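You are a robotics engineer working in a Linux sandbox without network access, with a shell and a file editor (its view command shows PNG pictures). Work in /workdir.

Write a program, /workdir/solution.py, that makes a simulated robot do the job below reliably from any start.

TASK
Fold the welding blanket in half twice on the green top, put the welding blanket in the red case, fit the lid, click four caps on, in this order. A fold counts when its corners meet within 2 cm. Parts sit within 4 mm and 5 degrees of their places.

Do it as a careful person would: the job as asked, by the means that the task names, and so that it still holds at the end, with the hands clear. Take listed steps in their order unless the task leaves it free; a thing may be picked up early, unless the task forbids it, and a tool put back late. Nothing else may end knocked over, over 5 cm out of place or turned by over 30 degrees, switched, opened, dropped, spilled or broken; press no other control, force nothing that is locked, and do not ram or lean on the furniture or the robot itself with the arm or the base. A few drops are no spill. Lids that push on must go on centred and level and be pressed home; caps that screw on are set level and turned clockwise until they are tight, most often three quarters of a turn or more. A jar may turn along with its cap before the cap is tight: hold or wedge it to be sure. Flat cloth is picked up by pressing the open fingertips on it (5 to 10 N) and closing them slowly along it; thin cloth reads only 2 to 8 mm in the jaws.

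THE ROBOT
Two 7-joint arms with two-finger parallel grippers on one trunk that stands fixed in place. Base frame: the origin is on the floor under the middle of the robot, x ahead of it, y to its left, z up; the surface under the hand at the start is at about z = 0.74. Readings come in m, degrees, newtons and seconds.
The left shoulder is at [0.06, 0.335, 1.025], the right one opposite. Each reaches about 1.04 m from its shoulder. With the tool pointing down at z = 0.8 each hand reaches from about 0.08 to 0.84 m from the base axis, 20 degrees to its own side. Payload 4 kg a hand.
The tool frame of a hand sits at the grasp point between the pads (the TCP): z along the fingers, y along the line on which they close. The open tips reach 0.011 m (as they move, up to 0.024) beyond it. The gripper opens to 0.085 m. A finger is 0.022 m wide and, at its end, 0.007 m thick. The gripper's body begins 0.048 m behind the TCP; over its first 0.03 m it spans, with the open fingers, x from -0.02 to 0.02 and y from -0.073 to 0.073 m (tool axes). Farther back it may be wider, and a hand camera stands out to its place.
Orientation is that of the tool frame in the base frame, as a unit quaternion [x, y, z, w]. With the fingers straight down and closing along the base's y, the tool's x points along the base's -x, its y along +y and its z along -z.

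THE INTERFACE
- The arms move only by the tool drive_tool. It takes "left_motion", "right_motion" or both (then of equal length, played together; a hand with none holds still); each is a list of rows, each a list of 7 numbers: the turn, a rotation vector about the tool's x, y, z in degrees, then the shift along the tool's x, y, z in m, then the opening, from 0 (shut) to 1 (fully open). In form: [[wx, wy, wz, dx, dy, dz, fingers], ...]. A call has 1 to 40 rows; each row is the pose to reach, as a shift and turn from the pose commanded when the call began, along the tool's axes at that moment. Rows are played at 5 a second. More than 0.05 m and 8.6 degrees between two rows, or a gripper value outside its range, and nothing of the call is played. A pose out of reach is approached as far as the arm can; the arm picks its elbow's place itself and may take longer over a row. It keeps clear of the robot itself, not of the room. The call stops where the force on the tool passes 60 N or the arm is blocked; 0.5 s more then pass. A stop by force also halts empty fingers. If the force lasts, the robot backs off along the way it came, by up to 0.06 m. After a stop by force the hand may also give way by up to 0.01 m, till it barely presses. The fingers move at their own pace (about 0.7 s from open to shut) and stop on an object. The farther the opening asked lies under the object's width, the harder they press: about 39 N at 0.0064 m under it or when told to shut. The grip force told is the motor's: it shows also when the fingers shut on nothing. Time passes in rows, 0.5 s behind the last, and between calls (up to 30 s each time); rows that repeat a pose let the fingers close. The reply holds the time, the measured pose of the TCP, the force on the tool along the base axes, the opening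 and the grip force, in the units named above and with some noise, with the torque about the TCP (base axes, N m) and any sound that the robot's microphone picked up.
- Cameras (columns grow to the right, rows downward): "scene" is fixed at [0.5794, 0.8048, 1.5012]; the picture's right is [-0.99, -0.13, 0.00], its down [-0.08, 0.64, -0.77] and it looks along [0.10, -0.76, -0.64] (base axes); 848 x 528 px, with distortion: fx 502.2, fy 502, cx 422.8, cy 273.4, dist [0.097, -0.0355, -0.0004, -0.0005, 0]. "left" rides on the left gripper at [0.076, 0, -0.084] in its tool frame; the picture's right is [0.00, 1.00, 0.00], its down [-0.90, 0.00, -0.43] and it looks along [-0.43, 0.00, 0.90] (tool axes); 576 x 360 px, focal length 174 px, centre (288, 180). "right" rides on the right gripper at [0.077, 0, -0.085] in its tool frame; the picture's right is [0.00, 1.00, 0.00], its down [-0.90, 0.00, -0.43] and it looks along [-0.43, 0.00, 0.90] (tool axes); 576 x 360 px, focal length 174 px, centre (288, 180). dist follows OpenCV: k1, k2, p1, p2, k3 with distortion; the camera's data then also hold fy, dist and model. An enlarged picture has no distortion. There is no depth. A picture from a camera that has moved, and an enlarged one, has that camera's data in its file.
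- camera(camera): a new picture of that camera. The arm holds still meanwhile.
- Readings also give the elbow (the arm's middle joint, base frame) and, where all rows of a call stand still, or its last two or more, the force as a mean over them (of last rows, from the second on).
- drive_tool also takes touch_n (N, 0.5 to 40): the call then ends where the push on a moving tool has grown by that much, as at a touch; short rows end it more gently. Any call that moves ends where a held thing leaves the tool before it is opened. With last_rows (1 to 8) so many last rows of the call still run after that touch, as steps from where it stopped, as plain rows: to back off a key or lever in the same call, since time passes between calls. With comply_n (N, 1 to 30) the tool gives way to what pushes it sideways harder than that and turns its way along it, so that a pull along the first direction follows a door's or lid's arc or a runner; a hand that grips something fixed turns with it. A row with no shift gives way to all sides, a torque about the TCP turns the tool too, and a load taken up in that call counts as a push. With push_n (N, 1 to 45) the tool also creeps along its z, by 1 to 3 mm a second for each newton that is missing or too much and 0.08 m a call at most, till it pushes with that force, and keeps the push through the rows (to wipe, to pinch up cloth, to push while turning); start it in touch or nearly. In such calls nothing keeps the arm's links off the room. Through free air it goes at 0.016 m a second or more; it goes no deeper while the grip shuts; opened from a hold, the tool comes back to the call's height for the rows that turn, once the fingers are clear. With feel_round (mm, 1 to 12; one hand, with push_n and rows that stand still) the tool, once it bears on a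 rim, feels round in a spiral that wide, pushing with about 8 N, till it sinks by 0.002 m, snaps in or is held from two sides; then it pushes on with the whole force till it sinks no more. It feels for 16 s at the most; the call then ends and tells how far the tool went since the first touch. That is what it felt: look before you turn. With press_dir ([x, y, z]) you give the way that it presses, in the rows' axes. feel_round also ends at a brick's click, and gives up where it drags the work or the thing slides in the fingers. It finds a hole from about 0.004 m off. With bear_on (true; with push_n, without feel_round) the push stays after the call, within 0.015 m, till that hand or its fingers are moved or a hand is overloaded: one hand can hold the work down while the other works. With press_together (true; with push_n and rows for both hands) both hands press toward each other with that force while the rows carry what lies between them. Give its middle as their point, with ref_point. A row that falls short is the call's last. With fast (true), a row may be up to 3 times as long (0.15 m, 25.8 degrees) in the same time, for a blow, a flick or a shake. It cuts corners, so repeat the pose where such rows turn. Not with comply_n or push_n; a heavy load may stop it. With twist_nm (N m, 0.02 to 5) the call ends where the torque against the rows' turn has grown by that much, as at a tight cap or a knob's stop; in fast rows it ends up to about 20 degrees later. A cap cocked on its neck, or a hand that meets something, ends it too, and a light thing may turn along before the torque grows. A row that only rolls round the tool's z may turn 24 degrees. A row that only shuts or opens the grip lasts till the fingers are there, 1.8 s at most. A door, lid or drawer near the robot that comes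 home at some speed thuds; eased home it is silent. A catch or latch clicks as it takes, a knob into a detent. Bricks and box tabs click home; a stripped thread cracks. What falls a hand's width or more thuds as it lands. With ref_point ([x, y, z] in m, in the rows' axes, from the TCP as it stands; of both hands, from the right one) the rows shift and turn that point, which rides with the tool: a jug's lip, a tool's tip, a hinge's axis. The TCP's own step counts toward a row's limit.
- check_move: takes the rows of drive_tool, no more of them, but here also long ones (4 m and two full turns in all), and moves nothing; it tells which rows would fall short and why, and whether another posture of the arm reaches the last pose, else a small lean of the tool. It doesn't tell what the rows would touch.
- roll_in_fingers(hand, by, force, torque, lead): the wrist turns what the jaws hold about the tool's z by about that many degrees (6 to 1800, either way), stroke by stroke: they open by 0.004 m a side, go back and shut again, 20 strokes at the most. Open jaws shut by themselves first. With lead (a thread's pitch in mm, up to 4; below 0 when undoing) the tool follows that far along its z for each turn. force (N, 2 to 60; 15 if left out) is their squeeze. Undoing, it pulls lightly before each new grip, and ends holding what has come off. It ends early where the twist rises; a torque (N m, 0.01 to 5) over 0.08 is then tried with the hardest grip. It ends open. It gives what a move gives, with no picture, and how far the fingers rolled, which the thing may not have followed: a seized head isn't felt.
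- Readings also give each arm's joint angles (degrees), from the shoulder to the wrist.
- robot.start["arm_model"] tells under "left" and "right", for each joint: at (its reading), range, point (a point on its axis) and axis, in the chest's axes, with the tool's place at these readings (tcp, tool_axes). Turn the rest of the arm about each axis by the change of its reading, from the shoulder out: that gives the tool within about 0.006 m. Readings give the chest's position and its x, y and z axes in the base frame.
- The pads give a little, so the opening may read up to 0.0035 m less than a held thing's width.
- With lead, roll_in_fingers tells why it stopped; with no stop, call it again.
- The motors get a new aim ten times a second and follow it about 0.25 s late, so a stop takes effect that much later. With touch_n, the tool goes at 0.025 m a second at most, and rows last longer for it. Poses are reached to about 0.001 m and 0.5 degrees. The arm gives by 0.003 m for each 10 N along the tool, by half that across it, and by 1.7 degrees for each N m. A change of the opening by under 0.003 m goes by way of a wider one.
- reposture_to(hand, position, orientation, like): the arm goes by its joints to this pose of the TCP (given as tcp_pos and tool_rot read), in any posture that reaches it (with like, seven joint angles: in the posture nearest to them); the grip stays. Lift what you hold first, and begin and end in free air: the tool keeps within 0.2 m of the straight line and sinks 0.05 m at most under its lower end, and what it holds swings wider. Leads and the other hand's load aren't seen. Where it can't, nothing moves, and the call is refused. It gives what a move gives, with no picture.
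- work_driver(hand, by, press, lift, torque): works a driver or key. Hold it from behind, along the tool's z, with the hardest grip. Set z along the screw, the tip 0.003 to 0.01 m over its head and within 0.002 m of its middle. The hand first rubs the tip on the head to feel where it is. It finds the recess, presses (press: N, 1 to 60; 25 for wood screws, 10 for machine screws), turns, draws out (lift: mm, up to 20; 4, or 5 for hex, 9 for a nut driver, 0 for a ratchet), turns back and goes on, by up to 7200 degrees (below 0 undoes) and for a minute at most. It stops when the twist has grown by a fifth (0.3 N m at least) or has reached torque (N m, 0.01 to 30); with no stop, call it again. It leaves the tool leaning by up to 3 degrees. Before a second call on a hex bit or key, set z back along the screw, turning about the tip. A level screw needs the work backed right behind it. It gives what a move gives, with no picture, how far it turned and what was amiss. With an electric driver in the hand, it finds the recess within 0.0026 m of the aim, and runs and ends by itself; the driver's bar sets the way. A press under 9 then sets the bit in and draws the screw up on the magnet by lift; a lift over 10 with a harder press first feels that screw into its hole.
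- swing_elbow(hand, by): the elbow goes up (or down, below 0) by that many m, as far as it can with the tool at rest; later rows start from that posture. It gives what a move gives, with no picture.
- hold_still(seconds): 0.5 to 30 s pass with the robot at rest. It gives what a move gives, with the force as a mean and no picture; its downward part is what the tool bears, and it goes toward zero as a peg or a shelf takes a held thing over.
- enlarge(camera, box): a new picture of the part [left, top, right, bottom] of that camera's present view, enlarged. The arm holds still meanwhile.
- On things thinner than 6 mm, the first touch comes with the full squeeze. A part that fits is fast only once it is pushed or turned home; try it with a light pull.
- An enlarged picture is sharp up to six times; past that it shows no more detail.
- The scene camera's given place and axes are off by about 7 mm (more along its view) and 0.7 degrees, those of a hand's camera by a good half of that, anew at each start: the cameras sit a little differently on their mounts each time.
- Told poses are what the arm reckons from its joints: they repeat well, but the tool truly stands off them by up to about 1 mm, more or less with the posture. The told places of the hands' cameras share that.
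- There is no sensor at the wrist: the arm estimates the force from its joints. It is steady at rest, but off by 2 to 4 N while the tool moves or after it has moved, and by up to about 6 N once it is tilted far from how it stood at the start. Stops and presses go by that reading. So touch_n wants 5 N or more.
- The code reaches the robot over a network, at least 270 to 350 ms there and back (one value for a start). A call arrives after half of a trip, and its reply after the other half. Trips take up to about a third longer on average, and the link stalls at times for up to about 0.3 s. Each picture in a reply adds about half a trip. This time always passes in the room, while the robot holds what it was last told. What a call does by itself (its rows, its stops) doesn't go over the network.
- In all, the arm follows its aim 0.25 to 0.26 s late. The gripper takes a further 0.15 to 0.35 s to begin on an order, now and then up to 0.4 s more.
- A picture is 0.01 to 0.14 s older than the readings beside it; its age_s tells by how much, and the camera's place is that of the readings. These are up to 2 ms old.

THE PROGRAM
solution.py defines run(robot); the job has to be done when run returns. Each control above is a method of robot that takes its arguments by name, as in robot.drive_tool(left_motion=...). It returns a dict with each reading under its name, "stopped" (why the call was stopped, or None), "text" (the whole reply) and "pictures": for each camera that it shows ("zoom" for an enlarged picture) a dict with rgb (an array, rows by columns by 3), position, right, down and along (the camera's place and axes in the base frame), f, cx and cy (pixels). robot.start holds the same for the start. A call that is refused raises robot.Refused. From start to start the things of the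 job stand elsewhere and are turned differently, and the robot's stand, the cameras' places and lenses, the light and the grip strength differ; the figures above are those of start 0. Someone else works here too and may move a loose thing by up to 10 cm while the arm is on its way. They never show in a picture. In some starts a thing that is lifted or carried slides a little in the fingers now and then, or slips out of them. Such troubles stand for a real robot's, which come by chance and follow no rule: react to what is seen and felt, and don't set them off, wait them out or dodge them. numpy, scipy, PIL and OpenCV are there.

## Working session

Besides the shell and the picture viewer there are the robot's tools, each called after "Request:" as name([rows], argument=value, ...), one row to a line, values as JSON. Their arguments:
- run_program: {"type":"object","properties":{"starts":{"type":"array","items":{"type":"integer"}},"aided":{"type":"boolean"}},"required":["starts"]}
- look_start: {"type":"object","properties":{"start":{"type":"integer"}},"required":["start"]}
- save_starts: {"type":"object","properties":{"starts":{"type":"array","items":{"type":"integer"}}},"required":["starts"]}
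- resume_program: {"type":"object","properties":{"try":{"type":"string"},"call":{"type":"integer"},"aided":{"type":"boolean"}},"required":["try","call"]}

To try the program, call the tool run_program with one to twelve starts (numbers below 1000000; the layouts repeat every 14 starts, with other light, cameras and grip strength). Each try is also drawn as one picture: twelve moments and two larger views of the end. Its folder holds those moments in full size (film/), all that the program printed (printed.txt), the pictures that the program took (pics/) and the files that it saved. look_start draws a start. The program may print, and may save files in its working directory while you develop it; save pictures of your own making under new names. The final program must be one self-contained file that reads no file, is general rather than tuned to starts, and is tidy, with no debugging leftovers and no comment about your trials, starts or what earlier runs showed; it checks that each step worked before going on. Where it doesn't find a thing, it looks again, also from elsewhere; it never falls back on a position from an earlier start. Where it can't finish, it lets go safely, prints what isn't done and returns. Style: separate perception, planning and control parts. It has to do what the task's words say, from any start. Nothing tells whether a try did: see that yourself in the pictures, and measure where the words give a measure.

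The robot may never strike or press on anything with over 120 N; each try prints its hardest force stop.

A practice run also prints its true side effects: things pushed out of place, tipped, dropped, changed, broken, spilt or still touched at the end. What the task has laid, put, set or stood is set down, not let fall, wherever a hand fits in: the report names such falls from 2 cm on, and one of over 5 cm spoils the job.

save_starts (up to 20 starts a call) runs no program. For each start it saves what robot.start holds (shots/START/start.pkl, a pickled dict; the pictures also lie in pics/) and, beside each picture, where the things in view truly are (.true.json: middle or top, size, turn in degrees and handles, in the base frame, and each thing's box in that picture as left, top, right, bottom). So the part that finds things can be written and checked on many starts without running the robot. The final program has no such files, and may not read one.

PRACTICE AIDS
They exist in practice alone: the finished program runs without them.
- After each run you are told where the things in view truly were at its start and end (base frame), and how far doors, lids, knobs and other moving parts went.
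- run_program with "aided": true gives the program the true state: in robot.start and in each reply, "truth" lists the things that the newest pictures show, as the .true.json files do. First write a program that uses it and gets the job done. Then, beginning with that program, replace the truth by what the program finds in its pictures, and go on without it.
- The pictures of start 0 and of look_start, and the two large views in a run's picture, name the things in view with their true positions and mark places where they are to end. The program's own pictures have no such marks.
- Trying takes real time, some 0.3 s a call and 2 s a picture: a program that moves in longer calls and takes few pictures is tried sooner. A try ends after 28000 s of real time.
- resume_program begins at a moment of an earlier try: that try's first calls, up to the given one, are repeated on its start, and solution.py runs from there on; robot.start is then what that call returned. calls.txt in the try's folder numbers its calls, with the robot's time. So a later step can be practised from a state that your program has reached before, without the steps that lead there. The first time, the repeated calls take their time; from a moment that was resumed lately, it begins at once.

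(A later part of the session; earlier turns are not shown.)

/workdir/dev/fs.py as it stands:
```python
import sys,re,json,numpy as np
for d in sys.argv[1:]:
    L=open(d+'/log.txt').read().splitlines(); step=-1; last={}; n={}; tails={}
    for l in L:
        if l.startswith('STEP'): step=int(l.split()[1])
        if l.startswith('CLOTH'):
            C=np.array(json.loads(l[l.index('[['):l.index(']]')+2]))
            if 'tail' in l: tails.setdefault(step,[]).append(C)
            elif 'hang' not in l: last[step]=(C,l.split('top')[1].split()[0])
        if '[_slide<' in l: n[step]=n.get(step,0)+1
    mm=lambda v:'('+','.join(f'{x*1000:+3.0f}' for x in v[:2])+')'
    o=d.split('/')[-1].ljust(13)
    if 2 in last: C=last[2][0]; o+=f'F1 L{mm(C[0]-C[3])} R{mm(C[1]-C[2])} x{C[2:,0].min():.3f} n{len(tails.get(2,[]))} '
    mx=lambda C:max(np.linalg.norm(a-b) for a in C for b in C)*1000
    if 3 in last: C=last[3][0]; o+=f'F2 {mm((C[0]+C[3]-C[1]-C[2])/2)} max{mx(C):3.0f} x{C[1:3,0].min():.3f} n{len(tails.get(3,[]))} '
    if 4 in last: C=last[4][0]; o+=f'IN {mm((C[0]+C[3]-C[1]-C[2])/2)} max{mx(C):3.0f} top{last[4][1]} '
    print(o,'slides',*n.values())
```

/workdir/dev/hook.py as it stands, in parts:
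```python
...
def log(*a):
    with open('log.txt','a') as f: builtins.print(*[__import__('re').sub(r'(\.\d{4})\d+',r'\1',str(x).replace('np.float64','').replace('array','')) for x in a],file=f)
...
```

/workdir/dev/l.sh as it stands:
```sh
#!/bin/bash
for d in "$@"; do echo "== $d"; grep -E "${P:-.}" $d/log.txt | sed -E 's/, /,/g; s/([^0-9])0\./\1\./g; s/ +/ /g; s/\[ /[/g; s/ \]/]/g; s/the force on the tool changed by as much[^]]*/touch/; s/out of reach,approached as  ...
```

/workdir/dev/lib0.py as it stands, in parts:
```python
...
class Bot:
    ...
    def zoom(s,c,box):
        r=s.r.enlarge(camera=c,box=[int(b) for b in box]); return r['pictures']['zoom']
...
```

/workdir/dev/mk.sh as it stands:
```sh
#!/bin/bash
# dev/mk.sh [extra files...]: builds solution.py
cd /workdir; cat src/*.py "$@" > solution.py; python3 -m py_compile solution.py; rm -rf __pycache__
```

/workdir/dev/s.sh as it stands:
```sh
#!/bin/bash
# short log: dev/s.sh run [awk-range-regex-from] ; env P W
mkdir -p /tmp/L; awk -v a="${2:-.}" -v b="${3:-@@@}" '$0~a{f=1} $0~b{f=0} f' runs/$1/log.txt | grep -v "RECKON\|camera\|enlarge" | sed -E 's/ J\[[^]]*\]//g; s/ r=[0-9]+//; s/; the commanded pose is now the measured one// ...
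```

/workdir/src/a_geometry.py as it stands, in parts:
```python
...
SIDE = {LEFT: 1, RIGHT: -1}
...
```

```bash
cd /workdir && P="^bare|^found|^zoom|^stud|PRINT|^top|!!|^above|Error" W=180 dev/s.sh 042_start7; grep share runs/042_start7/log.txt | cut -c6-10 | tr '\n' ' '
```

```text
found lid P([.7151 -.3882] 269.9 z.7959 t[-.1 -.]) [T([.716,-.386,.81] -90.0 t0 [.792,.828])]
bare {0,1,2,3} set()
found caps [C([.5587 .4494] z.740 up),C([.572 .3624] z.740 up),C([.5684 .3145] z.740 up),C([.633 -.0344] z.740 up)]
zoom C([.6326 -.0325] z.740 DOWN)
zoom C([.633 -.0344] z.740 SIDE-62)
zoom C([.6337 -.0358] z.740 up)
stud [.8552 -.3285] [.8558 -.3267] held [. .] [.8332 -.3287] [T([.835,-.328,.843] t0)] [T([.715,-.385,.773] -90.0 t0 [.74,.807])]
42 [touch<_set_on<fit] t=586.8 r [.8577 -.3261 .8115] F[2.3,1.9,2.3] w.0216 g29 !! ["stopped in row 8 (right hand): touch]
43 [press<_set_on<fit] t=591.7 r [.8569 -.325 .8025] F[1.8,4.3,1.8] w.0216 g28 !! ['went: [-.0017,.0007,-.0091]','heard: snap','sank']
above home [-.0004 .0017 .0003]
zoom C([.5679 .3148] z.740 up)
stud [.855 -.4485] [.8555 -.4465] held [.0093 -.0013] [.8425 -.4467] [T([.842,-.447,.842] t0)] [T([.715,-.385,.773] -90.0 t0 [.74,.807])]
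56 [touch<_set_on<fit] t=621.6 r [.8484 -.4446 .811] F[-.1,2.0,.4] w.0216 g29 !! ["stopped in row 9 (right hand): touch]
57 [press<_set_on<fit] t=629.2 r [.8486 -.4444 .8033] F[2.1,1.2,1.7] w.0216 g28 !! ['went: [-.0013,.0003,-.0021]','heard: snap','sank']
above home [.0009 .001 .0011]
zoom C([.5717 .3631] z.740 up)
zoom C([.6501 -.0419] z.740 up)
stud [.5752 -.3279] [.5752 -.3267] held [. .] [.5532 -.3282] [T([.553,-.327,.844] t0)] [T([.715,-.385,.773] -90.0 t0 [.74,.807])]
81 [touch<_set_on<fit] t=683.2 r [.5768 -.3255 .8101] F[.0,1.1,.0] w.0219 g29 !! ["stopped in row 8 (right hand): touch]
82 [press<_set_on<fit] t=690.8 r [.5764 -.3252 .8023] F[2.3,3.2,-1.7] w.0219 g29 !! ['went: [-.0005,.0004,-.0012]','heard: snap','sank']
above home [-.0003 .0015 .0001]
zoom C([.5584 .451] z.740 up)
zoom C([.6521 -.0425] z.740 up)
stud [.575 -.4479] [.5751 -.4468] held [. -.] [.5535 -.4432] [T([.555,-.443,.844] t1)] [T([.715,-.385,.773] -90.0 t0 [.74,.807])]
107 [touch<_set_on<fit] t=745.5 r [.5769 -.4466 .8116] F[.6,1.6,-1.5] w.0219 g29 !! ["stopped in row 8 (right hand): touch]
108 [press<_set_on<fit] t=749.6 r [.5757 -.4455 .8022] F[2.9,3.1,-1.7] w.0219 g29 !! ['went: [-.0019,.0011,-.0098]','heard: snap','sank']
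above home [-.0009 .0016 -.]
found lid P([.7149 -.388] 269.8 z.7956 t[-.1 .]) [T([.716,-.386,.81] -90.0 t0 [.792,.828])]
bare set() {0,1,2,3}
PRINT The job is done.
 0.74  0.73  0.78  0.77  0.01  0.02  0.00  0.01 
```

```bash
cd /workdir && dev/mk.sh dev/hook.py; cat > dev/sum.sh <<'E'
#!/bin/bash
cd /workdir; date; python3 dev/fs.py runs/$1_*; grep -H "REFUSED\|^top\|thud\|out of reach\|SIDE.*zoom\|^zoom.*[SD][IO][DW]" runs/$1_*/log.txt | sed -E 's/runs.//; s/.log.txt//; s/ J\[[^]]*\]//g; s/ r=[0-9]+//; s/; the commanded pose is now the measured one//; s/ +/ /g' | cut -c1-${W:-190}
E
chmod +x dev/sum.sh
```

```text
(no output)
```

Request:
run_program(starts=[14,15,18,19,20,8,23,24,25,12,13,1], aided=true)

```text
start 14: the program ran to its end; ended at 615 s after 258 calls; force stops 0; side effects: none; picture: runs/043_start14/film.png
truly, at the start (base frame, m): welding blanket middle [0.734, -0.071, 0.741], its own corners [[0.535, 0.14, 0.741], [0.529, -0.262, 0.741], [0.926, -0.275, 0.741], [0.933, 0.126, 0.741]], 100% lying open; green top top [0.87, -0.05, 0.74], turned -90.0 degrees; blanket case top [0.715, -0.435, 0.744], turned -90.0 degrees; case lid middle [0.758, 0.323, 0.758], turned 92.0 degrees; black cap middle [0.551, 0.202, 0.748], turned -95.0 degrees; black cap middle [0.547, 0.325, 0.748], turned 1.0 degrees; black cap middle [0.554, 0.252, 0.748], turned -32.0 degrees; black cap middle [0.568, 0.399, 0.748], turned 9.0 degrees; red case middle [0.715, -0.435, 0.773], turned -90.0 degrees
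truly, at the end (base frame, m): green top top [0.87, -0.05, 0.74], turned -90.0 degrees; blanket case top [0.714, -0.435, 0.744], turned -90.0 degrees; case lid middle [0.713, -0.436, 0.81], turned -90.0 degrees; black cap middle [0.855, -0.495, 0.804], turned -154.0 degrees; black cap middle [0.575, -0.495, 0.804], turned -70.0 degrees; black cap middle [0.854, -0.375, 0.804], turned -85.0 degrees; black cap middle [0.574, -0.375, 0.804], turned -62.0 degrees; red case middle [0.714, -0.435, 0.773], turned -90.0 degrees
Trying to fit the lid: the handle is not in the fingers.
The job is done.

start 15: the program ran to its end; ended at 1077 s after 473 calls; force stops 0; side effects: none; picture: runs/043_start15/film.png
truly, at the start (base frame, m): welding blanket middle [0.775, 0.091, 0.741], its own corners [[0.578, 0.303, 0.741], [0.569, -0.099, 0.741], [0.966, -0.114, 0.741], [0.975, 0.287, 0.741]], 100% lying open; green top top [0.87, 0.1, 0.74], turned -90.0 degrees; blanket case top [0.715, -0.285, 0.744], turned -90.0 degrees; case lid middle [0.76, 0.515, 0.758], turned 0.0 degrees; black cap middle [0.538, 0.43, 0.748], turned -79.0 degrees; black cap middle [0.583, 0.421, 0.748], turned 61.0 degrees; black cap middle [0.583, 0.555, 0.748], turned -127.0 degrees; black cap middle [0.547, 0.373, 0.748], turned 109.0 degrees
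truly, at the end (base frame, m): green top top [0.87, 0.1, 0.74], turned -90.0 degrees; blanket case top [0.715, -0.285, 0.744], turned -90.0 degrees; case lid middle [0.714, -0.286, 0.81], turned -90.0 degrees; black cap middle [0.575, -0.225, 0.804], turned -151.0 degrees; black cap middle [0.855, -0.345, 0.804], turned 101.0 degrees; black cap middle [0.575, -0.345, 0.804], turned 149.0 degrees; black cap middle [0.855, -0.225, 0.804], turned 52.0 degrees
Trying to fit the lid: the load slipped from the fingers.
Trying to click the caps on: the load slipped from the fingers.
Trying to click the caps on: no cap could be picked up.
Trying to click the caps on: the load slipped from the fingers.
Trying to click the caps on: the load slipped from the fingers.
The job is done.

start 18: the program ran to its end; ended at 659 s after 271 calls; force stops 0; side effects: none; picture: runs/043_start18/film.png
truly, at the start (base frame, m): welding blanket middle [0.741, -0.014, 0.741], its own corners [[0.522, 0.175, 0.741], [0.556, -0.225, 0.741], [0.953, -0.197, 0.741], [0.918, 0.202, 0.741]], 100% lying open; green top top [0.87, 0.0, 0.74], turned -90.0 degrees; blanket case top [0.715, -0.385, 0.744], turned -90.0 degrees; case lid middle [0.771, 0.431, 0.758], turned -90.0 degrees; black cap middle [0.571, 0.295, 0.748], turned 29.0 degrees; black cap middle [0.68, 0.226, 0.748], turned 118.0 degrees; black cap middle [0.583, 0.382, 0.748], turned -35.0 degrees; black cap middle [0.738, 0.247, 0.748], turned -61.0 degrees
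truly, at the end (base frame, m): green top top [0.87, 0.0, 0.74], turned -90.0 degrees; blanket case top [0.715, -0.385, 0.744], turned -90.0 degrees; case lid middle [0.716, -0.386, 0.81], turned -90.0 degrees; black cap middle [0.575, -0.325, 0.804], turned -21.0 degrees; black cap middle [0.855, -0.325, 0.804], turned 70.0 degrees; black cap middle [0.575, -0.445, 0.804], turned -112.0 degrees; black cap middle [0.855, -0.445, 0.804], turned -120.0 degrees; red case middle [0.715, -0.385, 0.773], turned -90.0 degrees
The job is done.

start 19: the program ran to its end; ended at 699 s after 292 calls; force stops 0; side effects: none; picture: runs/043_start19/film.png
truly, at the start (base frame, m): welding blanket middle [0.757, -0.017, 0.741], its own corners [[0.569, 0.203, 0.741], [0.543, -0.197, 0.741], [0.939, -0.23, 0.741], [0.965, 0.17, 0.741]], 100% lying open; green top top [0.87, 0.0, 0.74], turned -90.0 degrees; blanket case top [0.715, -0.385, 0.744], turned -90.0 degrees; case lid middle [0.757, 0.378, 0.758], turned -174.0 degrees; black cap middle [0.553, 0.28, 0.748], turned 63.0 degrees; black cap middle [0.581, 0.429, 0.748], turned 166.0 degrees; black cap middle [0.579, 0.328, 0.748], turned -141.0 degrees; black cap middle [0.587, 0.487, 0.748], turned 91.0 degrees; red case middle [0.715, -0.385, 0.773], turned -90.0 degrees
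truly, at the end (base frame, m): green top top [0.87, 0.0, 0.74], turned -90.0 degrees; blanket case top [0.716, -0.385, 0.744], turned -90.0 degrees; case lid middle [0.716, -0.383, 0.81], turned -90.0 degrees; black cap middle [0.856, -0.445, 0.804], turned 4.0 degrees; black cap middle [0.576, -0.445, 0.804], turned 86.0 degrees; black cap middle [0.856, -0.325, 0.804], turned 164.0 degrees; black cap middle [0.576, -0.325, 0.804], turned 17.0 degrees; red case middle [0.716, -0.385, 0.773], turned -90.0 degrees
Trying to click the caps on: the load slipped from the fingers.
The job is done.

start 20: the program crashed; ended at 778 s after 336 calls; force stops 0; side effects: none; picture: runs/043_start20/film.png
truly, at the start (base frame, m): welding blanket middle [0.774, -0.01, 0.741], its own corners [[0.575, 0.201, 0.741], [0.569, -0.201, 0.741], [0.966, -0.214, 0.741], [0.973, 0.187, 0.741]], 100% lying open; green top top [0.87, 0.0, 0.74], turned -90.0 degrees; blanket case top [0.715, -0.385, 0.744], turned -90.0 degrees; case lid middle [0.767, 0.382, 0.758], turned 8.0 degrees; black cap middle [0.561, 0.417, 0.748], turned 135.0 degrees; black cap middle [0.552, 0.225, 0.748], turned -50.0 degrees; black cap middle [0.58, 0.365, 0.748], turned 39.0 degrees; black cap middle [0.543, 0.318, 0.748], turned -54.0 degrees
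truly, at the end (base frame, m): green top top [0.87, 0.0, 0.74], turned -90.0 degrees; blanket case top [0.715, -0.385, 0.744], turned -90.0 degrees; case lid middle [0.716, -0.386, 0.81], turned -90.0 degrees; black cap middle [0.935, -0.065, 0.751], turned 0.0 degrees; black cap middle [0.662, 0.223, 0.751], turned -81.0 degrees; black cap middle [0.855, -0.445, 0.804], turned 161.0 degrees; black cap middle [0.855, -0.325, 0.804], turned -106.0 degrees; red case middle [0.715, -0.385, 0.773], turned -90.0 degrees
Trying to click the caps on: the load slipped from the fingers.
Trying to click the caps on: the load slipped from the fingers.
Trying to click the caps on: the load slipped from the fingers.
Trying to click the caps on: the load slipped from the fingers.
Trying to click the caps on: the load slipped from the fingers.
Traceback (most recent call last):
  File "solution.py", line 1743, in run
    SPY=_Spy(robot); _run(SPY)
                     ~~~~^^^^^
  File "solution.py", line 1675, in run
    while steps and attempt(bench, *steps[0]):
                    ~~~~~~~^^^^^^^^^^^^^^^^^^
  File "solution.py", line 1664, in attempt
    step()
    ~~~~^^
  File "solution.py", line 1728, in go
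    _pickle.dump({a:(('P',*v) if isinstance(v,Plate) else v) for a,v in bench.__dict__.items() if a!='arms'}|{'caps':[tuple(c) for c in bench.caps],'_bend':bench.arms.wrist_bend,'_k':k},open(f'state{SPY.n}.pkl','wb'))
    ~~~~~~~~~~~~^^^^^^^^^^^^^^^^^^^^^^^^^^^^^^^^^^^^^^^^^^^^^^^^^^^^^^^^^^^^^^^^^^^^^^^^^^^^^^^^^^^^^^^^^^^^^^^^^^^^^^^^^^^^^^^^^^^^^^^^^^^^^^^^^^^^^^^^^^^^^^^^^^^^^^^^^^^^^^^^^^^^^^^^^^^^^^^^^^^^^^^^^^^^^^^^^^^^^^^^^
_pickle.PicklingError: Can't pickle <class '<run_path>.Cap'>: import of module '<run_path>' failed

start 8: the program ran to its end; ended at 723 s after 295 calls; force stops 0; side effects: none; picture: runs/043_start8/film.png
truly, at the start (base frame, m): welding blanket middle [0.738, -0.114, 0.741], its own corners [[0.53, 0.087, 0.741], [0.542, -0.314, 0.741], [0.939, -0.309, 0.741], [0.927, 0.093, 0.741]], 100% lying open; green top top [0.87, -0.1, 0.74], turned -90.0 degrees; blanket case top [0.715, -0.485, 0.744], turned -90.0 degrees; case lid middle [0.765, 0.308, 0.758], turned -170.0 degrees; black cap middle [0.56, 0.137, 0.748], turned -68.0 degrees; black cap middle [0.554, 0.212, 0.748], turned 72.0 degrees; black cap middle [0.578, 0.337, 0.748], turned -155.0 degrees; black cap middle [0.541, 0.418, 0.748], turned -119.0 degrees; red case middle [0.715, -0.485, 0.773], turned -90.0 degrees
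truly, at the end (base frame, m): welding blanket middle [0.57, -0.123, 0.742], its own corners [[0.481, -0.212, 0.723], [0.515, -0.243, 0.741], [0.509, -0.246, 0.742], [0.483, -0.213, 0.727]], 26% lying open; green top top [0.87, -0.1, 0.74], turned -90.0 degrees; blanket case top [0.715, -0.485, 0.744], turned -90.0 degrees; case lid middle [0.765, 0.308, 0.758], turned -170.0 degrees; black cap middle [0.56, 0.137, 0.748], turned -68.0 degrees; black cap middle [0.554, 0.212, 0.748], turned 72.0 degrees; black cap middle [0.578, 0.337, 0.748], turned -155.0 degrees; black cap middle [0.541, 0.418, 0.748], turned -119.0 degrees; red case middle [0.715, -0.485, 0.773], turned -90.0 degrees
Trying to put it in the case: the blanket could not be brought to the edge.
Trying to put it in the case: the blanket could not be brought to the edge.
Trying to put it in the case: the blanket could not be brought to the edge.
Trying to put it in the case: the blanket could not be brought to the edge.
Not done: put it in the case, fit the lid, click the caps on.

start 23: the program ran to its end; ended at 770 s after 316 calls; force stops 0; side effects: none; picture: runs/043_start23/film.png
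truly, at the start (base frame, m): welding blanket middle [0.76, 0.05, 0.741], its own corners [[0.55, 0.25, 0.741], [0.563, -0.151, 0.741], [0.961, -0.144, 0.741], [0.948, 0.257, 0.741]], 100% lying open; green top top [0.87, 0.05, 0.74], turned -90.0 degrees; blanket case top [0.715, -0.335, 0.744], turned -90.0 degrees; case lid middle [0.777, 0.445, 0.758], turned -91.0 degrees; black cap middle [0.696, 0.638, 0.748], turned -48.0 degrees; black cap middle [0.588, 0.351, 0.748], turned 152.0 degrees; black cap middle [0.525, 0.15, 0.748], turned 139.0 degrees; black cap middle [0.567, 0.479, 0.748], turned 111.0 degrees
truly, at the end (base frame, m): green top top [0.87, 0.05, 0.74], turned -90.0 degrees; blanket case top [0.715, -0.335, 0.744], turned -90.0 degrees; case lid middle [0.714, -0.335, 0.81], turned -90.0 degrees; black cap middle [0.575, -0.395, 0.804], turned -140.0 degrees; black cap middle [0.855, -0.275, 0.804], turned 105.0 degrees; black cap middle [0.855, -0.395, 0.804], turned 98.0 degrees; black cap middle [0.575, -0.275, 0.804], turned 43.0 degrees; red case middle [0.715, -0.335, 0.773], turned -90.0 degrees
Trying to click the caps on: the load slipped from the fingers.
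The job is done.

start 24: the program ran to its end; ended at 618 s after 258 calls; force stops 0; side effects: none; picture: runs/043_start24/film.png
truly, at the start (base frame, m): welding blanket middle [0.722, -0.131, 0.741], its own corners [[0.513, 0.069, 0.741], [0.527, -0.332, 0.741], [0.924, -0.324, 0.741], [0.91, 0.076, 0.741]], 100% lying open; green top top [0.87, -0.1, 0.74], turned -90.0 degrees; blanket case top [0.715, -0.485, 0.744], turned -90.0 degrees; case lid middle [0.783, 0.316, 0.758], turned 90.0 degrees; black cap middle [0.542, 0.365, 0.748], turned -179.0 degrees; black cap middle [0.55, 0.167, 0.748], turned -93.0 degrees; black cap middle [0.558, 0.43, 0.748], turned 33.0 degrees; black cap middle [0.642, 0.144, 0.748], turned -12.0 degrees
truly, at the end (base frame, m): green top top [0.87, -0.1, 0.74], turned -90.0 degrees; blanket case top [0.715, -0.485, 0.744], turned -90.0 degrees; case lid middle [0.717, -0.486, 0.81], turned -90.0 degrees; black cap middle [0.575, -0.425, 0.804], turned 120.0 degrees; black cap middle [0.855, -0.545, 0.804], turned -151.0 degrees; black cap middle [0.575, -0.545, 0.804], turned -63.0 degrees; black cap middle [0.855, -0.425, 0.804], turned -53.0 degrees; red case middle [0.715, -0.485, 0.773], turned -90.0 degrees
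The job is done.

start 25: the program ran to its end; ended at 645 s after 280 calls; force stops 0; side effects: none; picture: runs/043_start25/film.png
truly, at the start (base frame, m): welding blanket middle [0.737, -0.022, 0.741], its own corners [[0.531, 0.181, 0.741], [0.539, -0.22, 0.741], [0.936, -0.219, 0.741], [0.929, 0.183, 0.741]], 100% lying open; green top top [0.87, 0.0, 0.74], turned -90.0 degrees; blanket case top [0.715, -0.385, 0.744], turned -90.0 degrees; case lid middle [0.736, 0.461, 0.758], turned -1.0 degrees; black cap middle [0.765, 0.249, 0.748], turned -90.0 degrees; black cap middle [0.575, 0.284, 0.748], turned -173.0 degrees; black cap middle [0.572, 0.336, 0.748], turned 79.0 degrees; black cap middle [0.567, 0.424, 0.748], turned 35.0 degrees
truly, at the end (base frame, m): green top top [0.87, 0.0, 0.74], turned -90.0 degrees; blanket case top [0.715, -0.385, 0.744], turned -90.0 degrees; case lid middle [0.714, -0.386, 0.81], turned -90.0 degrees; black cap middle [0.855, -0.445, 0.804], turned -149.0 degrees; black cap middle [0.855, -0.325, 0.804], turned 137.0 degrees; black cap middle [0.575, -0.445, 0.804], turned 6.0 degrees; black cap middle [0.575, -0.325, 0.804], turned -33.0 degrees; red case middle [0.715, -0.385, 0.773], turned -90.0 degrees
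The job is done.

start 12: the program ran to its end; ended at 629 s after 263 calls; force stops 0; side effects: none; picture: runs/043_start12/film.png
truly, at the start (base frame, m): welding blanket middle [0.767, -0.128, 0.741], its own corners [[0.558, 0.073, 0.741], [0.571, -0.329, 0.741], [0.969, -0.322, 0.741], [0.956, 0.079, 0.741]], 100% lying open; green top top [0.87, -0.1, 0.74], turned -90.0 degrees; blanket case top [0.715, -0.485, 0.744], turned -90.0 degrees; case lid middle [0.774, 0.3, 0.758], turned -90.0 degrees; black cap middle [0.547, 0.131, 0.748], turned -64.0 degrees; black cap middle [0.671, 0.117, 0.748], turned 170.0 degrees; black cap middle [0.567, 0.279, 0.748], turned -137.0 degrees; black cap middle [0.585, 0.427, 0.748], turned 105.0 degrees
truly, at the end (base frame, m): green top top [0.87, -0.1, 0.74], turned -90.0 degrees; blanket case top [0.715, -0.485, 0.744], turned -90.0 degrees; case lid middle [0.716, -0.486, 0.81], turned -90.0 degrees; black cap middle [0.855, -0.425, 0.804], turned -111.0 degrees; black cap middle [0.855, -0.545, 0.804], turned 114.0 degrees; black cap middle [0.575, -0.425, 0.804], turned 158.0 degrees; black cap middle [0.575, -0.545, 0.804], turned 16.0 degrees; red case middle [0.715, -0.485, 0.773], turned -90.0 degrees
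The job is done.

start 13: the program ran to its end; ended at 803 s after 341 calls; force stops 0; side effects: none; picture: runs/043_start13/film.png
truly, at the start (base frame, m): welding blanket middle [0.742, -0.121, 0.741], its own corners [[0.523, 0.068, 0.741], [0.557, -0.332, 0.741], [0.954, -0.304, 0.741], [0.919, 0.095, 0.741]], 100% lying open; green top top [0.87, -0.1, 0.74], turned -90.0 degrees; blanket case top [0.715, -0.485, 0.744], turned -90.0 degrees; case lid middle [0.72, 0.346, 0.758], turned 8.0 degrees; black cap middle [0.623, 0.122, 0.748], turned -41.0 degrees; black cap middle [0.535, 0.306, 0.748], turned 129.0 degrees; black cap middle [0.528, 0.441, 0.748], turned -36.0 degrees; black cap middle [0.702, 0.142, 0.748], turned -118.0 degrees
truly, at the end (base frame, m): green top top [0.87, -0.1, 0.74], turned -90.0 degrees; blanket case top [0.715, -0.485, 0.744], turned -90.0 degrees; case lid middle [0.715, -0.486, 0.81], turned -90.0 degrees; black cap middle [0.855, -0.425, 0.804], turned -83.0 degrees; black cap middle [0.575, -0.545, 0.804], turned 53.0 degrees; black cap middle [0.575, -0.425, 0.804], turned -117.0 degrees; black cap middle [0.855, -0.545, 0.804], turned 61.0 degrees; red case middle [0.715, -0.485, 0.773], turned -90.0 degrees
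Trying to click the caps on: the load slipped from the fingers.
Trying to click the caps on: the load slipped from the fingers.
The job is done.

start 1: the program ran to its end; ended at 1649 s after 740 calls; force stops 0; side effects: blanket cap on the floor; picture: runs/043_start1/film.png
truly, at the start (base frame, m): welding blanket middle [0.775, 0.091, 0.741], its own corners [[0.578, 0.303, 0.741], [0.569, -0.099, 0.741], [0.966, -0.114, 0.741], [0.975, 0.287, 0.741]], 100% lying open; green top top [0.87, 0.1, 0.74], turned -90.0 degrees; blanket case top [0.715, -0.285, 0.744], turned -90.0 degrees; case lid middle [0.76, 0.515, 0.758], turned 0.0 degrees; black cap middle [0.538, 0.43, 0.748], turned -79.0 degrees; black cap middle [0.583, 0.421, 0.748], turned 61.0 degrees; black cap middle [0.583, 0.555, 0.748], turned -127.0 degrees; black cap middle [0.547, 0.373, 0.748], turned 109.0 degrees
truly, at the end (base frame, m): green top top [0.87, 0.1, 0.74], turned -90.0 degrees; blanket case top [0.715, -0.285, 0.744], turned -90.0 degrees; case lid middle [0.714, -0.286, 0.81], turned -90.0 degrees; black cap middle [0.575, -0.225, 0.804], turned 162.0 degrees
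Trying to click the caps on: the load slipped from the fingers.
Trying to click the caps on: the load slipped from the fingers.
Trying to click the caps on: no loose cap was found within reach.
Trying to click the caps on: no loose cap was found within reach.
Trying to click the caps on: no loose cap was found within reach.
Trying to click the caps on: no loose cap was found within reach.
Trying to click the caps on: no loose cap was found within reach.
Trying to click the caps on: no loose cap was found within reach.
Not done: click the caps on.
```

```bash
cd /workdir && dev/sum.sh 043
```

```text
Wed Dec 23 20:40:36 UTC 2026
043_start1   F1 L( +0, -2) R( +0, +3) x0.532 n3 F2 ( -3, +1) max  8 x0.530 n2 IN ( -1, +3) max  6 top0.773  slides 1 1 1
043_start12  F1 L( -1, -4) R( +1, +2) x0.533 n3 F2 ( -6, +1) max  9 x0.534 n2 IN ( -3, +3) max  8 top0.776  slides 1 1 1
043_start13  F1 L( +1, -3) R( +1, +2) x0.530 n3 F2 ( -1, +3) max  7 x0.530 n3 IN ( +2, +2) max  6 top0.772  slides 1 1 1
043_start14  F1 L( -1, -2) R( +3, +4) x0.532 n3 F2 ( -4, -2) max 11 x0.537 n2 IN ( -1, -1) max  6 top0.774  slides 1 1 1
043_start15  F1 L( +0, -3) R( +0, +2) x0.529 n3 F2 ( +2, -3) max 10 x0.531 n3 IN ( +6, -4) max 12 top0.781  slides 1 1 1
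043_start18  F1 L( +0, -3) R( -1, +3) x0.531 n3 F2 ( -3, -0) max  7 x0.526 n3 IN ( -0, +1) max  5 top0.775  slides 1 1 1
043_start19  F1 L( -1, -2) R( +1, +3) x0.536 n3 F2 ( -1, -6) max 12 x0.534 n2 IN ( +2, -4) max  8 top0.772  slides 1 1 1
043_start20  F1 L( +3, -2) R( +0, +3) x0.528 n3 F2 ( -4, -1) max 10 x0.529 n2 IN ( +0, +1) max  6 top0.773  slides 1 1 1
043_start23  F1 L( +2, -3) R( +1, +2) x0.521 n3 F2 ( +1, -5) max 11 x0.519 n2 IN ( +4, -7) max 12 top0.773  slides 1 1 1
043_start24  F1 L( +0, -3) R( +1, +2) x0.530 n3 F2 ( -3, +1) max  8 x0.528 n3 IN ( -1, +1) max  6 top0.773  slides 1 1 1
043_start25  F1 L( -1, -2) R( +1, +3) x0.526 n3 F2 ( +0, -3) max  9 x0.530 n2 IN ( +1, +0) max  7 top0.773  slides 1 1 1
043_start8   F1 L( +5, -3) R( -2, +4) x0.519 n3 F2 (-34,+38) max 55 x0.533 n2 IN (-30,+32) max 49 top0.77  slides 1 2 20
043_start1:zoom C([0.6617 0.292 ] z0.740 SIDE158)
043_start1:zoom C([0.6533 0.0161] z0.740 SIDE120)
043_start1:zoom C([0.5766 0.1193] z0.740 SIDE131)
043_start1:zoom C([0.6513 0.0141] z0.740 SIDE120)
043_start1:zoom C([0.572 0.115] z0.740 SIDE131)
043_start1:zoom C([0.6522 0.0141] z0.740 SIDE120)
043_start1:zoom C([0.5705 0.1143] z0.740 SIDE131)
043_start1:274 [follow<_carry<_move] t=662.7 l [0.6251 0.0877 0.7756] F[0.0, -1.2, 0.5] w0.0 g31 !! ['heard: thud', 'stopped in row 7 (left hand): the held thing left the tool']
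043_start12:top [-0.0003 0.0003 0.0021]
043_start12:top [0.0001 0.0002 0.0007]
043_start13:zoom C([ 0.8326 -0.0991] z0.740 SIDE63)
043_start13:zoom C([ 0.654 -0.037] z0.740 SIDE-63)
043_start13:zoom C([0.5717 0.0604] z0.740 SIDE-52)
043_start13:zoom C([ 0.6531 -0.0392] z0.740 SIDE-63)
043_start15:zoom C([0.6615 0.4124] z0.740 DOWN)
043_start15:zoom C([0.6518 0.0178] z0.740 DOWN)
043_start15:zoom C([0.5719 0.1175] z0.740 DOWN)
043_start15:zoom C([0.6529 0.017 ] z0.740 DOWN)
043_start15:zoom C([0.5727 0.117 ] z0.740 DOWN)
043_start15:zoom C([0.652 0.0166] z0.740 DOWN)
043_start15:zoom C([0.5724 0.1169] z0.740 DOWN)
043_start15:zoom C([0.64 0.0224] z0.740 DOWN)
043_start15:zoom C([ 0.6721 -0.0647] z0.740 DOWN)
043_start15:zoom C([0.6512 0.0567] z0.740 DOWN)
043_start15:zoom C([ 0.5721 -0.0447] z0.740 DOWN)
043_start20:zoom C([0.7285 0.0689] z0.740 DOWN)
043_start20:zoom C([ 0.649 -0.0403] z0.740 DOWN)
043_start20:zoom C([ 0.6473 -0.0406] z0.740 SIDE-63)
043_start20:zoom C([0.7128 0.183 ] z0.740 DOWN)
043_start20:zoom C([ 0.6484 -0.0407] z0.740 DOWN)
043_start20:zoom C([ 0.9339 -0.0647] z0.740 SIDE89)
043_start24:top [ 0.0004 -0.0003 0.0029]
043_start24:top [ 0.0012 -0.0003 0.0014]
```

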